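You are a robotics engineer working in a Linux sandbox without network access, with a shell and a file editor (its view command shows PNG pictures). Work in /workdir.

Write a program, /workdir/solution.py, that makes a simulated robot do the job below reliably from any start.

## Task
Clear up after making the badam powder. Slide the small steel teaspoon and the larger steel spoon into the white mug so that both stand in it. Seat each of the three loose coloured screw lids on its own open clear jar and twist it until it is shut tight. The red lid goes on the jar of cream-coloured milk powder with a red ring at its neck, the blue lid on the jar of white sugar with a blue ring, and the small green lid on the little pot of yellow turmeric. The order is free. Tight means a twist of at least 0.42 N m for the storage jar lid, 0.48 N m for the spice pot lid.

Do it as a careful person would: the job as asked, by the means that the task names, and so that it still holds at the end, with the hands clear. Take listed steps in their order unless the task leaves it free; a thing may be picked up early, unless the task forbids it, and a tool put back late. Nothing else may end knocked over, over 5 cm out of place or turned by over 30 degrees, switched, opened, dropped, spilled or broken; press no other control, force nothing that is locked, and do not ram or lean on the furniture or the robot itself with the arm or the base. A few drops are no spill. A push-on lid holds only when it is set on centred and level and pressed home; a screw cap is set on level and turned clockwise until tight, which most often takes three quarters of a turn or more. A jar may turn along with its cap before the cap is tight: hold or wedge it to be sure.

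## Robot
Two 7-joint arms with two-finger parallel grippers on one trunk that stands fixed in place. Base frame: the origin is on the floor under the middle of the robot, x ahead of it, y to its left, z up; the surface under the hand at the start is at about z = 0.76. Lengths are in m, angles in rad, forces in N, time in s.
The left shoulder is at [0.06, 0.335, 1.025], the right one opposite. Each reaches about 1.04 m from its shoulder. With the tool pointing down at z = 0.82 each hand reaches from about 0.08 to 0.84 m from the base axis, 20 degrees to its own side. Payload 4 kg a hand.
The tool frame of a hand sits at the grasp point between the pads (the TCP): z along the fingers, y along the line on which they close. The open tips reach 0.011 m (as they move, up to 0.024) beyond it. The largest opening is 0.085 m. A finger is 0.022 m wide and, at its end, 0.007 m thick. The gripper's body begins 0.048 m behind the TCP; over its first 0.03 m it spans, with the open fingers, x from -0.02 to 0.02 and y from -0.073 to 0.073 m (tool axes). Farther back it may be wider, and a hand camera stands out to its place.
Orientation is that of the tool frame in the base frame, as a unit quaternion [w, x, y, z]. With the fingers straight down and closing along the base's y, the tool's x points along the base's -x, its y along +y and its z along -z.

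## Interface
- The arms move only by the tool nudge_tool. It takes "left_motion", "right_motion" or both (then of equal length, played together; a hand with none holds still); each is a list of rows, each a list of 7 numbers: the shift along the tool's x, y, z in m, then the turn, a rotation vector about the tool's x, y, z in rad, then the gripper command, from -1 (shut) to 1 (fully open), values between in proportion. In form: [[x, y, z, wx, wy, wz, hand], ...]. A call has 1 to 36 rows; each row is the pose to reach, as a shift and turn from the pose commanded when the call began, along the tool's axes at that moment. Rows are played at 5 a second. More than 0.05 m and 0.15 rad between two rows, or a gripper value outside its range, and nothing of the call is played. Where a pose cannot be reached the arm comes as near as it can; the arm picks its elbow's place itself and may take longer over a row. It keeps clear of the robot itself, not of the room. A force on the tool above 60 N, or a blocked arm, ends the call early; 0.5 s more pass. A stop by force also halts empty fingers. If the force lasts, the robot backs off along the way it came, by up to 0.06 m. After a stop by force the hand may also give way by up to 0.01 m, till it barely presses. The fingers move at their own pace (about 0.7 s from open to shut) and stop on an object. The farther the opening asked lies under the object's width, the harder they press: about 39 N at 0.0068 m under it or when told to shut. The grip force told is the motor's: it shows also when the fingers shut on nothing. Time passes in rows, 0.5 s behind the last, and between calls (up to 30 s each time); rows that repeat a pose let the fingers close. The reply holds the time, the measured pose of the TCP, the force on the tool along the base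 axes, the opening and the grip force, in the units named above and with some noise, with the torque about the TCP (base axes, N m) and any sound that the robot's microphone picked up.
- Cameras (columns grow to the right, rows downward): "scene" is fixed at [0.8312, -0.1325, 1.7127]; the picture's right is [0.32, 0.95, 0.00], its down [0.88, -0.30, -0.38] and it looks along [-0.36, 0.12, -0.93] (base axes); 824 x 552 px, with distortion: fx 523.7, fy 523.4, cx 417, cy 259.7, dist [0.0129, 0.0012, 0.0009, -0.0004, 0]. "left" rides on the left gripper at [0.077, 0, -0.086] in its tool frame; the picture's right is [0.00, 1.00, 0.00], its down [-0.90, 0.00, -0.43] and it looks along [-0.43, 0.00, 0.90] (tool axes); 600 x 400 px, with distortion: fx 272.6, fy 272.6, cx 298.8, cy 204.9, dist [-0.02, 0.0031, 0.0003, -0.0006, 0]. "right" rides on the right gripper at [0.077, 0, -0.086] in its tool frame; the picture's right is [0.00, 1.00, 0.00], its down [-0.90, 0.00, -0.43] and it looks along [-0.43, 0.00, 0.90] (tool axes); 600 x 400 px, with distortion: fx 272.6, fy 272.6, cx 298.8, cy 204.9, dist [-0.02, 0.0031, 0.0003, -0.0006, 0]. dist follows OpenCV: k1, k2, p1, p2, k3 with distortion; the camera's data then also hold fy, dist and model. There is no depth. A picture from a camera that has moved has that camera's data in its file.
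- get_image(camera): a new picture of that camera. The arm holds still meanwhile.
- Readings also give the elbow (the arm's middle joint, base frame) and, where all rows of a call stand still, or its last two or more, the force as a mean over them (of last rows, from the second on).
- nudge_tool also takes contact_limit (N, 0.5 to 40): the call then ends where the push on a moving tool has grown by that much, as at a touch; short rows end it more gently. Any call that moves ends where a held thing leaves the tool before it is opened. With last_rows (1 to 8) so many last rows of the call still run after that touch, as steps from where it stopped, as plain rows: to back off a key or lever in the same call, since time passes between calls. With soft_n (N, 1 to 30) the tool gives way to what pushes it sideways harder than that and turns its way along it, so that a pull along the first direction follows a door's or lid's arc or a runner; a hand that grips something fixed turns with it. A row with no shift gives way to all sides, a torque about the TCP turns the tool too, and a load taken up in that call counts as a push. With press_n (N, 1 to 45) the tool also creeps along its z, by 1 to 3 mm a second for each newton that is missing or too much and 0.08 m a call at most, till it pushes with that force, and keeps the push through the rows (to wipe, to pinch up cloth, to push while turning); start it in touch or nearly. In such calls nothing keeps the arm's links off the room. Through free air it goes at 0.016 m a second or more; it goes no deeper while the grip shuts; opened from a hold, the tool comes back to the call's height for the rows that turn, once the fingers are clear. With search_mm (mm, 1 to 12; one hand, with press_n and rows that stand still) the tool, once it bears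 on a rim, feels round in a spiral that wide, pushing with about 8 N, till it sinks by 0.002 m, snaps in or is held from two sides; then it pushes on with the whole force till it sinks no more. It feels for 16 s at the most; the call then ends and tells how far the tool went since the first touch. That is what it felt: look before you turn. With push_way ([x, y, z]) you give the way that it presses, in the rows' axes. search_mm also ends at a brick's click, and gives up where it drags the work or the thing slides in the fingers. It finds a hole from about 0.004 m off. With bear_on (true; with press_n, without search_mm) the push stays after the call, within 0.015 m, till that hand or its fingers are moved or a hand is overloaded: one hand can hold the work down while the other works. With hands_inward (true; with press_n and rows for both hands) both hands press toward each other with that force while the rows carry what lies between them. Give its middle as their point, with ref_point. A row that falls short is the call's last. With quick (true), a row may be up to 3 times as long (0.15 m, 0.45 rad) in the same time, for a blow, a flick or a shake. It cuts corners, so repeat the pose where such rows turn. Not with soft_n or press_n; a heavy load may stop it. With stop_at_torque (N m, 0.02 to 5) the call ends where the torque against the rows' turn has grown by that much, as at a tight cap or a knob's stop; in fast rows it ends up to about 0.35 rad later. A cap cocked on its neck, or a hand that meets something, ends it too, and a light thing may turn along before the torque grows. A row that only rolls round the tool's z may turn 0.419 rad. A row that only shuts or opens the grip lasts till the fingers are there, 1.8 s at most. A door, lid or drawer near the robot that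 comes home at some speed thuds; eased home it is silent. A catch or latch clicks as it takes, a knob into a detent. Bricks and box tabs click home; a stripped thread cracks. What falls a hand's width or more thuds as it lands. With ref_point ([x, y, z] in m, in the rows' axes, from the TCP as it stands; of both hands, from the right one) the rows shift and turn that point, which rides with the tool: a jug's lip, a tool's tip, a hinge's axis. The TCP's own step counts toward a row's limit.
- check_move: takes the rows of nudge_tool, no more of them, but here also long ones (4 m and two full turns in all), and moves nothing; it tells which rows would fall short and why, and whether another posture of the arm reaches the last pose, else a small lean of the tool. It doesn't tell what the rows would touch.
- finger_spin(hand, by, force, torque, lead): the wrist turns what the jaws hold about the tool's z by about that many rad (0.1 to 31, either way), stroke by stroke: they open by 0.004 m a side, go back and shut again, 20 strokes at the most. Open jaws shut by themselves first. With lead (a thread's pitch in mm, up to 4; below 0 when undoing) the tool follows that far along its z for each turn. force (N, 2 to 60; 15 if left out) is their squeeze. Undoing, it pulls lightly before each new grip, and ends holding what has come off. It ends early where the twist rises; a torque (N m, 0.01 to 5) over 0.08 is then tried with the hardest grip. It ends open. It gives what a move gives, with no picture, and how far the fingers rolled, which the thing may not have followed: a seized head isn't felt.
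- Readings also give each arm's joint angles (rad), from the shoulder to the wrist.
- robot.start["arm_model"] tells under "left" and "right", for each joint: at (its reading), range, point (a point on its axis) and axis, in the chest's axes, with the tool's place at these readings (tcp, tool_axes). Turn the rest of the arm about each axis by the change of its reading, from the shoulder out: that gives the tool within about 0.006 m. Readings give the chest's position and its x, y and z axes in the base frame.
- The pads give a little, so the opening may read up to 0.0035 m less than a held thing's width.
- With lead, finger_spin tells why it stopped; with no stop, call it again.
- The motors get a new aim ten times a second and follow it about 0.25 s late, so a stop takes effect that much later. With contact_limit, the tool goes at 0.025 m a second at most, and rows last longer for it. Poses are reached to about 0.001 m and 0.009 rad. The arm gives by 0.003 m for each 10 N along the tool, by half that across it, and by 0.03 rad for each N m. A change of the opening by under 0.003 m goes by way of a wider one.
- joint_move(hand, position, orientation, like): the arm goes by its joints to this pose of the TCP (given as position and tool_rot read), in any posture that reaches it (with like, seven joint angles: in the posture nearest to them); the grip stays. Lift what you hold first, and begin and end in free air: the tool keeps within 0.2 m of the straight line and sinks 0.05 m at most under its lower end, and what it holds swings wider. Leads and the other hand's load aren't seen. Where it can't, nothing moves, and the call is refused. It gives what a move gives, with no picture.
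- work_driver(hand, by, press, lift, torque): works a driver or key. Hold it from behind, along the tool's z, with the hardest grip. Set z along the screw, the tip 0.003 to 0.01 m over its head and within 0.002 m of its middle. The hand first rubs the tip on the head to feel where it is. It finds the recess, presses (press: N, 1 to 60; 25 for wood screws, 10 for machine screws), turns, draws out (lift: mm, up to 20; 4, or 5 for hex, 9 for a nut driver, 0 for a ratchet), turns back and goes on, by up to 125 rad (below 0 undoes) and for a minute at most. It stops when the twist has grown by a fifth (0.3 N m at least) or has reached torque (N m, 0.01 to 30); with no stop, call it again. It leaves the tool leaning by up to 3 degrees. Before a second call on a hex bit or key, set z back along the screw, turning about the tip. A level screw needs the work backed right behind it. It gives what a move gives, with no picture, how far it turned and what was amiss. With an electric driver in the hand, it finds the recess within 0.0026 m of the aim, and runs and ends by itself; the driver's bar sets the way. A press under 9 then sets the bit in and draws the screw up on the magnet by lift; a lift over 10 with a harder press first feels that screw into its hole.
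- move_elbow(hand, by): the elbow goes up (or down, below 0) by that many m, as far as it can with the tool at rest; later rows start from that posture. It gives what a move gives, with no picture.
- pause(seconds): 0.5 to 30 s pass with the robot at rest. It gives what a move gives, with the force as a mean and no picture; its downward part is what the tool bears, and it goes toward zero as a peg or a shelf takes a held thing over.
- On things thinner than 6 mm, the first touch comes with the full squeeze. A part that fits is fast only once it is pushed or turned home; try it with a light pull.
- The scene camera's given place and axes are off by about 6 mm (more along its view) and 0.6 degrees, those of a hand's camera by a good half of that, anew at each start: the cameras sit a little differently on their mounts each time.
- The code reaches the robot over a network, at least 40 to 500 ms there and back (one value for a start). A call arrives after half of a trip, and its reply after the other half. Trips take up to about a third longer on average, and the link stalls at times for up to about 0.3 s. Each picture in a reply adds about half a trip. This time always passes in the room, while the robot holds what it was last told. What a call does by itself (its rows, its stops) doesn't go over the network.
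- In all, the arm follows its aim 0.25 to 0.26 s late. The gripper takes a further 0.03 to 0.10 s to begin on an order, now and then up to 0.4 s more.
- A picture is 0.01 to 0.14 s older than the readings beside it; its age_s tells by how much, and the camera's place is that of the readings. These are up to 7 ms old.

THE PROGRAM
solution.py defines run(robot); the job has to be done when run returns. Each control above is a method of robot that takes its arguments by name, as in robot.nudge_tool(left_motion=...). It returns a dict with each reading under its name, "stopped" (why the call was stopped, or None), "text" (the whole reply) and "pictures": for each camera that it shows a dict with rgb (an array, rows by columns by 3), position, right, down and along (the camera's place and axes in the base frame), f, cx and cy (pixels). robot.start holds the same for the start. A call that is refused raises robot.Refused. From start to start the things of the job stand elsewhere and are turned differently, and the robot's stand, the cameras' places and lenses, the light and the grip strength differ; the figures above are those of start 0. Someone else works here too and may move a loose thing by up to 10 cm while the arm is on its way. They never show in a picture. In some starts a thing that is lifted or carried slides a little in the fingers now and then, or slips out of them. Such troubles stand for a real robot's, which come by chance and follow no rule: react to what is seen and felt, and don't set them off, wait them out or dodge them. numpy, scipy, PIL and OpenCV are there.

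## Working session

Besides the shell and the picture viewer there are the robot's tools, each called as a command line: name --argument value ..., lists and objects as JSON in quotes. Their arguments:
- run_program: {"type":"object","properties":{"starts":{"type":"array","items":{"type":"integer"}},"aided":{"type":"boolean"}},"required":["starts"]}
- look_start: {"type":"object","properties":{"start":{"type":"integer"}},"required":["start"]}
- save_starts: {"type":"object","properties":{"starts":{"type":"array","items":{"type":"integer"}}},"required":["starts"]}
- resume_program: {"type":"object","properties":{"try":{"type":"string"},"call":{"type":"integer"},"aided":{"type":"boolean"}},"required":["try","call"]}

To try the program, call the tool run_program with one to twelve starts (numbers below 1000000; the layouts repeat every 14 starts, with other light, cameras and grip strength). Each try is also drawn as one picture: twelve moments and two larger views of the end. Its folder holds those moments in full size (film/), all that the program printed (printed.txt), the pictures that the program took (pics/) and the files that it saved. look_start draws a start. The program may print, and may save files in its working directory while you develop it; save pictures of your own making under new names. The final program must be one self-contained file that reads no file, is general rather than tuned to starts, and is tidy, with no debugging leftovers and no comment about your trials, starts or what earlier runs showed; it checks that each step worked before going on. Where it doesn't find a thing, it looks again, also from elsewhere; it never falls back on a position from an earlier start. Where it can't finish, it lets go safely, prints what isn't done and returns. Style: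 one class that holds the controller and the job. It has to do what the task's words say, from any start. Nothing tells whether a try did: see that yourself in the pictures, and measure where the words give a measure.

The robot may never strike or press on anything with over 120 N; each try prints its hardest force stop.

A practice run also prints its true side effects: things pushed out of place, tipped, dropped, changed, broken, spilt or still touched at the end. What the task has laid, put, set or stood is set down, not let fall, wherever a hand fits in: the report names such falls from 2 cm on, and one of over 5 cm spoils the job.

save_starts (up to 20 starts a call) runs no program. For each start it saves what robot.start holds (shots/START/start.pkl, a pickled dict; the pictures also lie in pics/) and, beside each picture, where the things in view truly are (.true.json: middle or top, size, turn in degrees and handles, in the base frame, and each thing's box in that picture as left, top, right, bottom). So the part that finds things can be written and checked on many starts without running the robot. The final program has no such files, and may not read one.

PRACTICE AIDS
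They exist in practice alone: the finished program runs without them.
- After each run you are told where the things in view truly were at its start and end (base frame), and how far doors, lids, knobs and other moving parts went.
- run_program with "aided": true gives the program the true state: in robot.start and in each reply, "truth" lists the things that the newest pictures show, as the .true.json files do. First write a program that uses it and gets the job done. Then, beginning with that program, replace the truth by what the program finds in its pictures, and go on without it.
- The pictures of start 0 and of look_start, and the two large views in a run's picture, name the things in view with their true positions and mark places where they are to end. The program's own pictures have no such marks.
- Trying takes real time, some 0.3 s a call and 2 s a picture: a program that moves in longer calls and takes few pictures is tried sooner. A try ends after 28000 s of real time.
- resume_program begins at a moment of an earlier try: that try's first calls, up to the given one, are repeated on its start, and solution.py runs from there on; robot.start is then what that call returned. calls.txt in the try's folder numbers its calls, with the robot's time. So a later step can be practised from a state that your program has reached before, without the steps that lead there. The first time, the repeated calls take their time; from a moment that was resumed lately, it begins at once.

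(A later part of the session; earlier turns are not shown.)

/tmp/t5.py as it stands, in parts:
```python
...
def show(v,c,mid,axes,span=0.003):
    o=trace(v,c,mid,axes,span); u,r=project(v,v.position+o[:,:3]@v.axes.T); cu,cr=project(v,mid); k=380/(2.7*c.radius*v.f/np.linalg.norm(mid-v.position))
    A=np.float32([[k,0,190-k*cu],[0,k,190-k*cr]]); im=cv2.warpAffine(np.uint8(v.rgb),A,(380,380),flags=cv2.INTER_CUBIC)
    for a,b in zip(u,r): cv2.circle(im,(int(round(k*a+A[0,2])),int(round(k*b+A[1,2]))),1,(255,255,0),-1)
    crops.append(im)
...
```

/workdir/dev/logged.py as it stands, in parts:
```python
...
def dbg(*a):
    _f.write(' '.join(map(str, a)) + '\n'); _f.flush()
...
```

View /workdir/runs/018_start0/film.png

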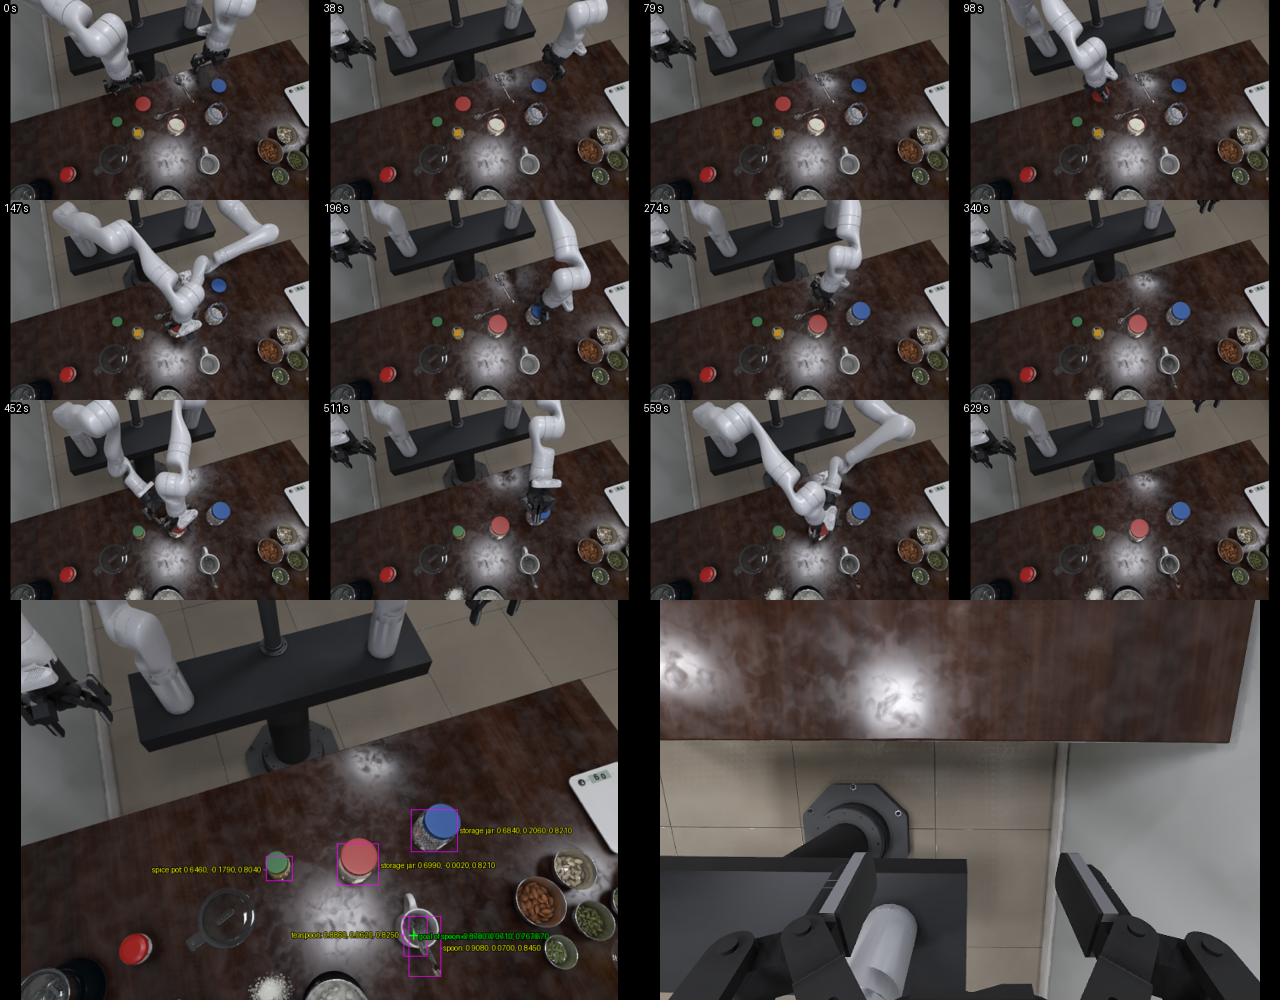

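```bash
cd /workdir; cat > dev/show.sh <<'EOF'
#!/bin/bash
# usage: show.sh run from to
awk -v a=$2 -v b=$3 '/^\[[0-9]+\]/{n=substr($1,2)+0} n>=a && n<=b' /workdir/runs/$1/dbg.txt | sed -E "s/np.float64//g; s/, /,/g; s/'contact_limit': /cl/; s/'stop_at_torque': /st/; s/'press_n': /pn/; s/nudge/n/; s/(red|blue|green) (lid|jar) \[/\2[/g; s/\.0 t/ t/g; s/ +/ /g; s/0\./\./g" | cut -c1-${4:-230}
EOF
chmod +x dev/show.sh; dev/show.sh 018_start0 96 215
```

```text
[96] 203.1 joint r p=[.5303 .0744 .9901] y=.71 pi=.95 F=[-.5,-.2,-.7] T=[.02,.0,.0] o=.0855 g=.0 dq=.02 | lid[.682,.205,.882] y-90 t0 | jar[.682,.205,.822] y-90 t0
[97] 205.3 n r p=[.6237 .1571 .8469] y=.72 pi=1.37 F=[.7,-.4,.3] T=[.03,.05,.02] o=.0855 g=.0 | lid[.682,.205,.882] y-90 t0 | jar[.682,.205,.822] y-90 t0
[98] 206.7 n r p=[.6459 .1748 .8352] y=.72 pi=1.46 F=[.0,.4,.0] T=[.01,.01,.04] o=.0855 g=.1 | lid[.682,.205,.882] y-90 t0 | jar[.682,.205,.822] y-90 t0
[99] 207.8 n r p=[.6476 .1778 .8351] y=.71 pi=1.47 F=[-.3,.3,.2] T=[.0,.0,-.01] o=.0855 g=.1 | lid[.682,.205,.882] y-90 t0 | jar[.682,.205,.822] y-90 t0
[100] 209.8 n r p=[.6675 .1938 .835 ] y=.71 pi=1.47 F=[.4,-1.0,.0] T=[.0,.02,-.03] o=.0855 g=.3 {cl4} | lid[.682,.206,.882] y-90 t0 | jar[.682,.206,.822] y-87 t0 stop
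[101] 21.8 n r p=[.6675 .1938 .835 ] y=.71 pi=1.47 F=[-1.1,-3.3,-.6] T=[-.03,-.02,-.04] o=.0855 g=37.2 | lid[.682,.207,.882] y-90 t0 | jar[.682,.207,.822] y-87 t0
[102] 216.8 n l p=[.6817 .2069 .8866] y=-1.56 pi=.00 F=[.6,1.0,4.4] T=[-.02,-.04,.04] o=.0796 g=38.0 {st.2,pn5} | lid[.682,.207,.88] y115 t0 | jar[.682,.207,.821] y-87 t0
[103] 218.5 n l p=[.6808 .2076 .8829] y=-1.56 pi=-.00 F=[.4,-.3,.3] T=[-.01,.02,-.04] o=.0853 g=.2 | lid[.683,.208,.88] y117 t0 | jar[.683,.208,.822] y-85 t0
[104] 219.5 n l p=[.6801 .2072 .9107] y=-1.56 pi=-.00 F=[-.1,-.4,-.3] T=[-.01,-.02,.0] o=.0853 g=.1 | lid[.683,.208,.88] y117 t0 | jar[.683,.208,.822] y-85 t0
[105] 225.5 n l p=[.6799 .206 .9115] y=1.14 pi=-.00 F=[-.3,.3,.4] T=[-.02,.0,-.01] o=.0853 g=.0 | lid[.683,.208,.88] y117 t0 | jar[.683,.208,.822] y-85 t0
[106] picture left
 spot blue jar .13 err [-.9 .9] scores [1. .63]
[107] 226.8 n l p=[.6804 .2106 .9023] y=1.14 pi=-.00 F=[.1,-.2,-.4] T=[.0,.02,.01] o=.0853 g=.1 | lid[.683,.208,.88] y117 t0 | jar[.683,.208,.822] y-85 t0
[108] 228.0 n l p=[.6832 .2081 .9078] y=1.14 pi=-.00 F=[-.8,.4,.7] T=[-.01,.02,-.03] o=.0853 g=.0 | lid[.683,.208,.88] y117 t0 | jar[.683,.208,.822] y-85 t0
[109] 229.4 n l p=[.6838 .208 .8872] y=1.14 pi=.00 F=[.1,-.1,.2] T=[.01,-.03,-.01] o=.0853 g=.0 {cl3} | lid[.683,.208,.88] y117 t0 | jar[.683,.208,.822] y-85 t0
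[110] 231.1 n l p=[.6837 .2081 .888 ] y=1.14 pi=.00 F=[-1.5,-.4,1.6] T=[.01,.01,.01] o=.0803 g=38.2 | lid[.683,.207,.88] y117 t0 | jar[.683,.207,.821] y-85 t0
[111] 235.1 n l p=[.685 .2096 .8869] y=-.44 pi=.00 F=[1.1,2.3,.8] T=[-.03,.0,-.26] o=.0803 g=39.0 {st.2,pn5} | lid[.684,.21,.879] y27 t0 | jar[.684,.21,.822] y-81 t0 stop
[112] 236.7 n l p=[.6856 .2083 .887 ] y=-.53 pi=.00 F=[2.6,1.8,-.6] T=[.07,-.03,.48] o=.0803 g=38.4 | lid[.685,.209,.879] y21 t0 | jar[.685,.209,.822] y-83 t0
[113] 237.9 n l p=[.6859 .2084 .8869] y=-.56 pi=.00 F=[3.3,1.6,1.4] T=[.22,-.05,.53] o=.0803 g=38.4 | lid[.685,.209,.879] y20 t0 | jar[.685,.209,.822] y-83 t0
[114] 239.1 n l p=[.6861 .2082 .887 ] y=-.60 pi=.00 F=[3.2,2.7,.5] T=[-.01,-.02,.53] o=.0803 g=38.5 | lid[.686,.209,.879] y17 t0 | jar[.686,.209,.822] y-84 t0
[115] 239.8 n l p=[.6861 .2086 .8869] y=-.59 pi=.00 F=[2.7,3.8,.0] T=[.16,-.08,.27] o=.0803 g=38.5 | lid[.686,.209,.879] y18 t0 | jar[.686,.209,.822] y-84 t0
[116] 242.0 n r p=[.6658 .1924 .835 ] y=.69 pi=1.48 F=[.8,.1,.4] T=[.02,.01,.06] o=.0854 g=.0 | lid[.684,.206,.879] y17 t0 | jar[.684,.206,.822] y-85 t0
[117] 242.9 n l p=[.6844 .2053 .8868] y=-.60 pi=.00 F=[.3,.1,-.5] T=[.0,-.02,.0] o=.0852 g=.1 | lid[.684,.206,.879] y17 t0 | jar[.684,.206,.821] y-84 t0
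[118] 246.1 n r p=[.5298 .0748 .991 ] y=.71 pi=.95 F=[-.5,-.2,.3] T=[.01,.01,.01] o=.0854 g=.1 | lid[.684,.206,.879] y17 t0 | jar[.684,.206,.821] y-85 t0
[119] 25.9 joint r p=[ .3094 -.453 1.0599] y=.00 pi=.25 F=[-.1,.3,-.2] T=[.03,.01,.0] o=.0854 g=.0 dq=.01 | lid[.684,.206,.879] y17 t0 | jar[.684,.206,.821] y-85 t0
[120] 252.5 n l p=[.6841 .2064 .926 ] y=-.60 pi=.00 F=[-.1,.1,1.1] T=[-.02,.02,-.01] o=.0852 g=.0 | lid[.684,.206,.879] y17 t0 | jar[.684,.206,.821] y-85 t0
[121] picture left
 spot blue jar .13 err [1. 1.3] scores [1. .46]
=== DONE blue
[122] 253.8 n l p=[.6838 .206 .9679] y=-.60 pi=.00 F=[.0,.9,.5] T=[-.06,-.02,.02] o=.0852 g=.1 | lid[.684,.206,.879] y17 t0 | jar[.684,.206,.821] y-85 t0
[123] 254.8 n l p=[.6836 .2049 .9898] y=-.60 pi=.00 F=[1.0,-.4,.1] T=[.02,.0,.01] o=.0852 g=.0 | lid[.684,.206,.879] y17 t0 | jar[.684,.206,.821] y-85 t0
[124] 259.0 joint l p=[.3099 .4529 1.0601] y=-.00 pi=.25 F=[.2,.7,.0] T=[-.01,-.05,.0] o=.0852 g=.1 dq=.00 | lid[.684,.206,.879] y17 t0 | jar[.684,.206,.821] y-85 t0
[125] picture scene
 spot red jar .13 err [-.2 1.4] scores [1. 1.]
 spot blue jar .13 err [-.5 .2] scores [1. .96]
 spot green jar .13 err [.5 .5] scores [1. 1.]
 spot green lid .13 err [.7 .3] scores [1. 1.]
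 spot mug .13 err [.5 1.5] scores [1. 1.]
 spot teaspoon .13 err [. 2.] a-1 scores [.56 .34 .64]
 spot spoon .13 err NONE scores [.37]
=== spoon teaspoon
[126] 27.3 joint l p=[.5813 .0423 1.0102] y=1.84 pi=-.20 F=[.0,-.5,.1] T=[.02,-.03,-.03] o=.0852 g=.0 dq=.03 | teaspoon [.587,-.018,.767] y-85 t0 | mug [.878,.071,.767] y170 t0
[127] 271.5 n l p=[.582 .0428 .9549] y=1.85 pi=-.20 F=[-.1,.0,-.4] T=[.02,-.01,.0] o=.0852 g=.0 | teaspoon [.587,-.018,.767] y-85 t0 | mug [.878,.071,.767] y170 t0
[128] picture left
 spot teaspoon .13 err [ . -.] a0 scores [.63 .35 .68]
[129] 273.6 n l p=[.5828 .0408 .8951] y=1.85 pi=-.20 F=[.3,.0,.6] T=[.01,.04,.02] o=.0852 g=.1 | teaspoon [.587,-.018,.767] y-85 t0 | mug [.878,.071,.767] y170 t0
[130] picture left
 spot teaspoon .13 err [ 1. -1.] a0 scores [.67 .34 .72]
 plan {'cost': (1.961),'along': (.016),'lean': (-.2),'askew': (.2),'gap': (.017)} left
[131] 275.6 n l p=[.5829 .0409 .8954] y=1.85 pi=-.20 F=[-.4,.2,.0] T=[-.01,.04,.05] o=.0322 g=.1 | teaspoon [.587,-.018,.767] y-85 t0 | mug [.878,.071,.767] y170 t0
[132] 277.4 n l p=[.5817 .0385 .8048] y=1.86 pi=-.20 F=[-.4,.4,-.5] T=[.0,.02,-.01] o=.0322 g=.1 | teaspoon [.587,-.018,.767] y-85 t0 | mug [.878,.071,.767] y170 t0
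[133] 279.1 n l p=[.5824 .0372 .7852] y=1.86 pi=-.20 F=[-.4,.3,.5] T=[.04,-.02,.02] o=.0322 g=.0 {cl2} | teaspoon [.587,-.018,.767] y-85 t0 | mug [.878,.071,.767] y170 t0 stop
[134] 28.4 n l p=[.5826 .037 .7883] y=1.86 pi=-.20 F=[-.1,.9,3.8] T=[.02,.02,.01] o=.0 g=29.0 | teaspoon [.602,-.015,.767] y-71 t2 | mug [.878,.071,.767] y170 t0
[135] 281.6 n l p=[.581 .0389 .7913] y=1.86 pi=-.20 F=[-.4,.2,.8] T=[.03,.01,.01] o=.0 g=3.3 | teaspoon [.601,-.014,.767] y-70 t0 in[-5. 4. 35.] | mug [.878,.071,.767] y170 t0 STOP stopped in row 3 (left hand): the held thing left
PRINT Setback: the left hand stopped short: stopped in row 3 (left hand): the held thing left the tool; the commanded pose is now the measured one.
[136] 282.9 n l p=[.5809 .039 .7913] y=1.86 pi=-.20 F=[.7,.5,-.4] T=[-.03,.02,-.01] o=.0318 g=.0 | teaspoon [.601,-.014,.767] y-70 t0 | mug [.878,.071,.767] y170 t0
[137] 284.1 n l p=[.5788 .0469 .831 ] y=1.86 pi=-.20 F=[-.4,-.2,.6] T=[.0,-.01,-.02] o=.0318 g=.0 | teaspoon [.601,-.014,.767] y-70 t0 | mug [.878,.071,.767] y170 t0
[138] 285.5 n l p=[.5781 .0466 .9923] y=1.86 pi=-.20 F=[.1,-.2,-.5] T=[.0,.0,.0] o=.0318 g=.0 | teaspoon [.601,-.014,.767] y-70 t0 | mug [.878,.071,.767] y170 t0
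[139] 294.7 joint l p=[.3101 .4524 1.0597] y=-.00 pi=.25 F=[-.3,-.9,-.3] T=[.02,.02,.02] o=.0318 g=.1 dq=.03 | teaspoon [.601,-.014,.767] y-70 t0 | mug [.878,.071,.767] y170 t0
[140] picture scene
 spot red jar .13 err [-.1 1.5] scores [1. 1.]
 spot blue jar .13 err [-.4 .2] scores [1. .94]
 spot green jar .13 err [.5 .5] scores [1. 1.]
 spot green lid .13 err [.8 .4] scores [1. 1.]
 spot mug .13 err [.5 1.5] scores [1. 1.]
 spot teaspoon .45 err [. 2.] a-1 scores [.58 .33 .63]
 spot spoon .13 err NONE scores [.37]
=== spoon spoon
[141] 303.2 joint l p=[.5305 .1269 1.0096] y=.21 pi=-.00 F=[1.0,-.5,.4] T=[-.01,-.02,.0] o=.0318 g=.0 dq=.01 | spoon [.484,.117,.769] y-168 t0 | mug [.878,.071,.767] y170 t0
[142] 304.4 n l p=[.5298 .1277 .9507] y=.20 pi=.00 F=[-.5,-.3,.0] T=[-.01,.0,.02] o=.0851 g=.1 | spoon [.484,.117,.769] y-168 t0 | mug [.878,.071,.767] y170 t0
[143] picture left
 spot spoon .13 err [ . -.] a1 scores [.68 .44 .72]
[144] 306.6 n l p=[.5296 .1289 .892 ] y=.20 pi=.00 F=[-.4,-.4,.2] T=[-.03,-.04,.02] o=.0851 g=.0 | spoon [.484,.117,.769] y-168 t0 | mug [.878,.071,.767] y170 t0
[145] picture left
 spot spoon .13 err [-2. -.] a1 scores [.67 .41 .72]
 plan {'cost': (.0),'along': (.045),'lean': (.0),'askew': (.0),'gap': (.03)} left
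[146] 308.7 n l p=[.5295 .129 .8911] y=.20 pi=.00 F=[.2,.2,.9] T=[-.02,.0,-.04] o=.0316 g=.2 | spoon [.484,.117,.769] y-168 t0 | mug [.878,.071,.767] y170 t0
[147] 31.5 n l p=[.5293 .129 .8033] y=.22 pi=.00 F=[-.2,-.3,-.2] T=[.0,-.01,-.03] o=.0316 g=.1 | spoon [.484,.117,.769] y-168 t0 | mug [.878,.071,.767] y170 t0
[148] 312.3 n l p=[.5294 .129 .7833] y=.22 pi=.00 F=[1.0,1.2,1.0] T=[-.01,.02,-.02] o=.0316 g=.2 {cl2} | spoon [.484,.117,.769] y-168 t0 | mug [.878,.071,.767] y170 t0 stop
[149] 313.6 n l p=[.5294 .1287 .7841] y=.22 pi=.00 F=[.8,-1.3,2.4] T=[-.03,-.01,.03] o=.0118 g=39.4 | spoon [.484,.118,.769] y-167 t0 | mug [.878,.071,.767] y170 t0
[150] 314.8 n l p=[.5312 .1288 .7977] y=.22 pi=.00 F=[.6,.3,.8] T=[.01,-.05,.01] o=.0118 g=38.9 | spoon [.486,.118,.782] y-167 t0 in[-47. 1. 16.] | mug [.878,.071,.767] y170 t0
[151] 317.0 n l p=[.532 .1286 1.0104] y=.22 pi=.00 F=[-.3,-.5,-.4] T=[-.03,-.04,-.01] o=.0118 g=38.8 | spoon [.486,.118,.995] y-167 t0 in[-47. . 15.] | mug [.878,.071,.767] y170 t0
[152] 32.8 joint l p=[.7265 .1214 1.0443] y=-.31 pi=.80 F=[-.1,-.7,.1] T=[-.04,-.04,-.01] o=.0118 g=39.3 dq=.02 | spoon [.706,.128,1.0] y162 t46 in[-47. . 15.] | mug [.878,.071,.767] y170 t0
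[153] picture left
 spot mug .13 err [-.7 -.4] scores [.87 .86]
[154] 323.6 n l p=[.9088 .066 1.0213] y=-.31 pi=1.27 F=[.4,-.1,-.4] T=[.02,.01,.01] o=.0118 g=38.8 | spoon [.909,.065,.972] y163 t73 in[-47. 1. 15.] | mug [.878,.071,.767] y170 t0
[155] 329.2 n l p=[.8962 .0754 .9041] y=-.31 pi=1.27 F=[-.1,-.3,-.1] T=[.0,.06,.02] o=.0118 g=38.5 {cl2} | spoon [.895,.075,.855] y163 t71 in[-47. . 14.] | mug [.878,.071,.767] y170 t0 stop
[156] 33.0 n l p=[.896 .0749 .9053] y=-.31 pi=1.27 F=[-.3,.8,-.5] T=[-.01,.04,.01] o=.0323 g=.1 | spoon [.906,.066,.843] y157 t56 | mug [.878,.071,.767] y170 t0
[157] 331.2 n l p=[.8961 .0749 .9052] y=-.31 pi=1.27 F=[.0,.5,.6] T=[-.03,.02,.03] o=.0323 g=.0 | spoon [.906,.066,.843] y157 t56 | mug [.878,.071,.767] y170 t0
[158] 332.1 n l p=[.8584 .0857 .9156] y=-.31 pi=1.27 F=[.7,-.1,-.4] T=[-.02,.0,.03] o=.0323 g=.1 | spoon [.906,.066,.843] y157 t56 | mug [.878,.071,.767] y170 t0
[159] 333.3 n l p=[.8594 .0853 .9929] y=-.31 pi=1.27 F=[1.3,-.3,-.4] T=[-.01,.02,.01] o=.0323 g=.1 | spoon [.906,.066,.843] y157 t56 | mug [.878,.071,.767] y170 t0
[160] 338.7 joint l p=[.3095 .4526 1.0601] y=-.00 pi=.25 F=[.6,.5,.4] T=[-.02,.04,-.03] o=.0323 g=.0 dq=.01 | spoon [.906,.066,.843] y157 t56 | mug [.878,.071,.767] y170 t0
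[161] picture scene
 spot spoon .2 err NONE scores [.27]
=== DONE spoon
[162] picture scene
 spot red jar .13 err [-.2 1.5] scores [1. 1.]
 spot blue jar .13 err [-.5 .2] scores [1. .97]
 spot green jar .13 err [.5 .5] scores [.99 1. ]
 spot green lid .13 err [.6 .4] scores [1. 1.]
 spot mug .13 err [.5 1.5] scores [.96 .98]
 spot teaspoon .13 err [. 2.] a-1 scores [.58 .64]
=== jar green
[163] 344.8 joint r p=[ .5508 -.2691 .99 ] y=1.60 pi=.00 F=[-.2,-.4,-.2] T=[.01,.0,-.01] o=.0854 g=.1 dq=.00 | lid[.55,-.27,.767] y-90 t0 | jar[.645,-.185,.804] y155 t0
[164] 346.2 n r p=[ .5532 -.2706 .9098] y=1.60 pi=.00 F=[.0,.1,.7] T=[-.05,-.01,.03] o=.0854 g=.1 | lid[.55,-.27,.767] y-90 t0 | jar[.645,-.185,.804] y155 t0
[165] picture right
 spot green lid .13 err [-.1 -. ] scores [1. 1.]
[166] 347.9 n r p=[ .5515 -.2704 .8273] y=1.60 pi=.00 F=[.1,.4,-.2] T=[.0,.01,-.02] o=.0854 g=.0 | lid[.55,-.27,.767] y-90 t0 | jar[.645,-.185,.804] y155 t0
[167] picture right
 spot green lid .13 err [-.3 .2] scores [1. 1.]
 plan {'cost': (.0),'yaw': (1.602),'pitch': (.0),'sweep': (2.7),'gap': (.043)} right
[168] 349.4 n r p=[ .549 -.2687 .8022] y=1.60 pi=.00 F=[.3,-.2,-.7] T=[.02,.01,.01] o=.0685 g=.0 | lid[.55,-.27,.767] y-90 t0 | jar[.645,-.185,.804] y155 t0
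[169] 35.8 n r p=[ .5487 -.2691 .7815] y=1.60 pi=.00 F=[.3,-.4,.0] T=[.01,.0,.0] o=.0685 g=.1 {cl3} | lid[.55,-.27,.767] y-90 t0 | jar[.645,-.185,.804] y155 t0
[170] 352.5 n r p=[ .5487 -.2694 .7814] y=1.60 pi=.00 F=[.5,-.4,1.2] T=[.03,.0,-.03] o=.0495 g=37.8 | lid[.549,-.27,.768] y-90 t0 | jar[.645,-.185,.804] y155 t0
[171] 354.5 n r p=[ .5485 -.2691 .9274] y=1.60 pi=.00 F=[-.4,.2,-.5] T=[-.01,.02,.02] o=.0495 g=38.5 | lid[.548,-.27,.913] y-90 t0 in[-1. -1. 14.] | jar[.645,-.185,.804] y155 t0
[172] 355.3 n r p=[ .5488 -.2689 .9275] y=1.60 pi=.00 F=[-.5,-.4,-.3] T=[.0,-.02,.02] o=.0495 g=38.2 | lid[.549,-.27,.914] y-90 t0 in[-1. . 13.] | jar[.645,-.185,.804] y155 t0
[173] 357.2 n r p=[ .6463 -.2603 .9308] y=1.60 pi=.00 F=[-.6,.1,-.3] T=[.02,.0,.0] o=.0495 g=38.6 | lid[.646,-.262,.917] y-90 t0 in[-2. -. 14.] | jar[.645,-.185,.804] y155 t0
[174] picture right
 spot green jar .13 err [-.3 .3] scores [1. 1.]
[175] picture right
 held [-2.1 -.2 8.2] .021 [1.] top [ .6462 -.2624 .9226] err [ .2 -.4 -1.9]
[176] 359.3 n r p=[ .6445 -.1963 .8876] y=1.60 pi=.32 F=[-.8,-.2,.2] T=[-.01,.04,.06] o=.0495 g=37.9 | lid[.644,-.193,.874] y-90 t18 in[-1. -. 14.] | jar[.645,-.185,.804] y155 t0
[177] 364.1 n r p=[ .6451 -.1794 .8671] y=1.60 pi=.02 F=[-.3,.6,.7] T=[-.01,-.02,.01] o=.0495 g=38.3 | lid[.645,-.18,.853] y-90 t1 in[-1. -. 14.] | jar[.645,-.183,.805] y155 t3
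[178] 365.3 n r p=[ .6438 -.1795 .8612] y=1.60 pi=.02 F=[-.6,.4,.2] T=[.0,-.03,.0] o=.0495 g=38.4 {cl3} | lid[.644,-.18,.847] y-90 t1 in[-1. . 14.] | jar[.644,-.18,.804] y156 t1 stop
[179] picture right
 held [ 3.2 -.1 6.4] .172 [.9] top [ .6435 -.1761 .8548] err [-.5 3.9 .3]
[180] 366.6 n r p=[ .6446 -.1785 .8612] y=1.60 pi=.02 F=[-1.6,-.6,7.7] T=[-.18,.12,-.03] o=.0495 g=38.3 {pn6} | lid[.645,-.179,.847] y-90 t1 in[-1. . 14.] | jar[.645,-.179,.804] y156 t1
[181] 372.3 joint l p=[ .4928 -.0448 .9904] y=-.71 pi=.95 F=[.5,.5,.1] T=[.06,.01,.0] o=.0323 g=.0 dq=.04 | lid[.645,-.179,.847] y-90 t1 | jar[.645,-.179,.804] y156 t1
[182] 374.7 n l p=[ .5856 -.1259 .8173] y=-.73 pi=1.32 F=[.9,.5,1.1] T=[.07,.05,.01] o=.0683 g=.1 | lid[.645,-.179,.847] y-90 t1 | jar[.645,-.179,.804] y156 t1
[183] 376.1 n l p=[ .6082 -.1452 .8048] y=-.72 pi=1.42 F=[.3,.2,.9] T=[-.01,-.03,.03] o=.0683 g=.2 | lid[.645,-.179,.847] y-90 t1 | jar[.645,-.179,.804] y156 t1
[184] 377.3 n l p=[ .61 -.1472 .8063] y=-.72 pi=1.42 F=[-.4,.0,-.6] T=[-.02,.0,.02] o=.068 g=.1 | lid[.645,-.179,.847] y-90 t1 | jar[.645,-.179,.804] y156 t1
[185] 379.3 n l p=[ .6359 -.1702 .805 ] y=-.72 pi=1.42 F=[-.1,-.8,.1] T=[-.01,-.03,.02] o=.0684 g=.0 {cl4} | lid[.645,-.179,.847] y-90 t1 | jar[.646,-.179,.804] y156 t1
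[186] 38.4 n l p=[ .6357 -.1698 .805 ] y=-.72 pi=1.42 F=[-.5,.4,-.4] T=[.09,-.05,.03] o=.0544 g=38.5 | lid[.646,-.179,.847] y-90 t1 | jar[.646,-.179,.804] y156 t1
[187] 386.4 n r p=[ .6446 -.1779 .8595] y=-1.09 pi=.02 F=[2.5,-4.4,5.7] T=[-.03,-.02,.06] o=.0495 g=38.2 {st.2,pn5} | lid[.644,-.177,.845] y116 t1 | jar[.645,-.177,.804] y155 t1
[188] 388.6 n r p=[ .6409 -.1751 .8545] y=-1.09 pi=.01 F=[-.5,-.5,-1.0] T=[-.02,-.01,.02] o=.0683 g=.0 | lid[.646,-.179,.846] y116 t1 | jar[.646,-.179,.804] y155 t1
[189] 389.5 n r p=[ .6406 -.1735 .8825] y=-1.09 pi=.01 F=[-.2,.7,-.6] T=[.01,-.01,.0] o=.0683 g=.1 | lid[.646,-.179,.846] y116 t1 | jar[.646,-.179,.804] y155 t1
[190] 395.5 n r p=[ .6396 -.1708 .8829] y=1.60 pi=.02 F=[.7,.3,-.1] T=[-.02,.01,-.01] o=.0683 g=.2 | lid[.646,-.179,.846] y116 t1 | jar[.646,-.179,.804] y155 t1
[191] picture right
 spot green jar .13 err [-.1 1. ] scores [.98 .77]
[192] 396.9 n r p=[ .6407 -.1753 .8747] y=1.60 pi=.01 F=[.0,-.3,.0] T=[-.03,-.01,-.01] o=.0683 g=.0 | lid[.646,-.179,.846] y116 t1 | jar[.646,-.179,.804] y155 t1
[193] 398.1 n r p=[ .646 -.178 .8801] y=1.60 pi=.00 F=[.6,.3,.5] T=[-.02,.0,.03] o=.0683 g=.0 | lid[.646,-.179,.846] y116 t1 | jar[.646,-.179,.804] y155 t1
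[194] 399.5 n r p=[ .6459 -.1759 .8598] y=1.60 pi=.00 F=[-.7,.4,-.7] T=[-.02,.0,.02] o=.0683 g=.1 {cl3} | lid[.646,-.179,.846] y116 t1 | jar[.646,-.179,.804] y155 t1
[195] 401.2 n r p=[ .6457 -.1764 .8601] y=1.60 pi=.00 F=[-.7,-1.4,-.6] T=[.02,.0,-.02] o=.0497 g=39.0 | lid[.646,-.179,.846] y116 t1 | jar[.646,-.179,.804] y155 t1
[196] 405.4 n r p=[ .6477 -.1787 .8588] y=-.05 pi=.01 F=[-1.1,-.2,.8] T=[.02,.01,-.28] o=.0497 g=38.1 {st.2,pn5} | lid[.646,-.178,.844] y21 t1 | jar[.646,-.179,.804] y156 t1 stop
[197] 407.0 n r p=[ .6478 -.1784 .8588] y=-.15 pi=.01 F=[-.3,-2.4,-.4] T=[.0,-.03,.45] o=.0497 g=37.9 | lid[.646,-.178,.844] y16 t1 | jar[.646,-.178,.804] y154 t1
[198] 408.3 n r p=[ .6475 -.1789 .8587] y=-.21 pi=.01 F=[-.2,-.9,-.3] T=[-.03,-.01,.58] o=.0497 g=38.3 | lid[.645,-.178,.844] y12 t1 | jar[.646,-.179,.804] y154 t1
[199] 409.5 n r p=[ .6475 -.179 .8587] y=-.25 pi=.01 F=[-1.2,-.3,.7] T=[.0,.01,.64] o=.0497 g=38.1 | lid[.645,-.178,.844] y10 t1 | jar[.646,-.179,.804] y154 t1
[200] 41.3 n r p=[ .648 -.1791 .8587] y=-.24 pi=.01 F=[-.8,.3,.3] T=[.03,.01,.35] o=.0497 g=38.4 | lid[.646,-.178,.844] y10 t1 | jar[.646,-.179,.804] y154 t1
[201] 411.3 n l p=[ .636 -.1697 .8051] y=-.73 pi=1.42 F=[.1,-.6,-.1] T=[.01,.01,-.01] o=.0679 g=.1 | lid[.646,-.179,.844] y10 t1 | jar[.646,-.179,.804] y154 t1
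[202] 412.4 n r p=[ .6481 -.1792 .8588] y=-.25 pi=.02 F=[.8,.8,-.2] T=[-.01,-.01,-.01] o=.0684 g=.0 | lid[.646,-.179,.844] y10 t0 | jar[.646,-.179,.804] y154 t0
[203] 415.8 n l p=[ .495 -.0423 .9889] y=-.73 pi=.95 F=[-.3,-.9,-.2] T=[.0,.01,-.01] o=.0679 g=.0 | lid[.646,-.179,.844] y10 t0 | jar[.646,-.179,.804] y154 t0
[204] 42.8 joint l p=[.3099 .4527 1.0598] y=-.00 pi=.25 F=[.4,.3,-1.2] T=[.0,.01,.04] o=.0679 g=.0 dq=.01 | lid[.646,-.179,.844] y10 t0 | jar[.646,-.179,.804] y154 t0
[205] 422.4 n r p=[ .6486 -.1799 .8987] y=-.25 pi=.02 F=[.3,.8,-.1] T=[.01,-.03,-.01] o=.0684 g=.1 | lid[.646,-.179,.844] y10 t0 | jar[.646,-.179,.804] y154 t0
[206] picture right
 spot green jar .13 err [ 1.9 -.5] scores [1. 1.]
=== DONE green
[207] 423.5 n r p=[ .6462 -.18 .9403] y=-.25 pi=.02 F=[-.4,-.3,-.2] T=[-.04,.05,.01] o=.0684 g=.1 | lid[.646,-.179,.844] y10 t0 | jar[.646,-.179,.804] y154 t0
[208] 424.5 n r p=[ .646 -.1782 .9908] y=-.25 pi=.02 F=[-.2,-.1,-1.1] T=[.06,.0,.0] o=.0684 g=.0 | lid[.646,-.179,.844] y10 t0 | jar[.646,-.179,.804] y154 t0
[209] 428.4 joint r p=[ .3098 -.4527 1.0601] y=-.00 pi=.25 F=[-.7,.4,-.5] T=[.02,.03,.01] o=.0684 g=.0 dq=.00 | lid[.646,-.179,.844] y10 t0 | jar[.646,-.179,.804] y154 t0
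[210] picture scene
 spot red jar .13 err [-.2 1.5] scores [1. 1.]
 spot blue jar .13 err [-.4 .2] scores [1. .96]
 spot green jar .13 err [1.4 .5] scores [1. 1.]
 spot mug .13 err [.5 1.5] scores [.96 .98]
 spot teaspoon .13 err [. 2.] a-1 scores [.58 .64]
=== jar red
[211] 436.9 joint l p=[.6733 .0012 1.0009] y=.41 pi=.20 F=[1.0,.3,.6] T=[.0,-.01,.0] o=.0679 g=.0 dq=.04 | lid[.679,-.002,.879] y-4 t0 | jar[.679,-.002,.821] y-112 t0
[212] 438.0 n l p=[.6707 .0033 .9597] y=.41 pi=.20 F=[.0,.5,.2] T=[.03,.0,.0] o=.0853 g=.0 | lid[.679,-.002,.879] y-4 t0 | jar[.679,-.002,.821] y-112 t0
[213] picture left
 spot red jar .13 err [.6 1.3] scores [1. .67]
[214] 439.5 n l p=[.6705 .002 .9235] y=.41 pi=.20 F=[.5,.5,-.1] T=[.03,-.06,.02] o=.0853 g=.1 | lid[.679,-.002,.879] y-4 t0 | jar[.679,-.002,.821] y-112 t0
[215] picture left
 spot red jar .13 err [1.1 2.2] scores [1. .44]
 plan {'cost': (1.491),'yaw': (.405),'pitch': (.2),'sweep': (1.8),'gap': (.037)} left
```

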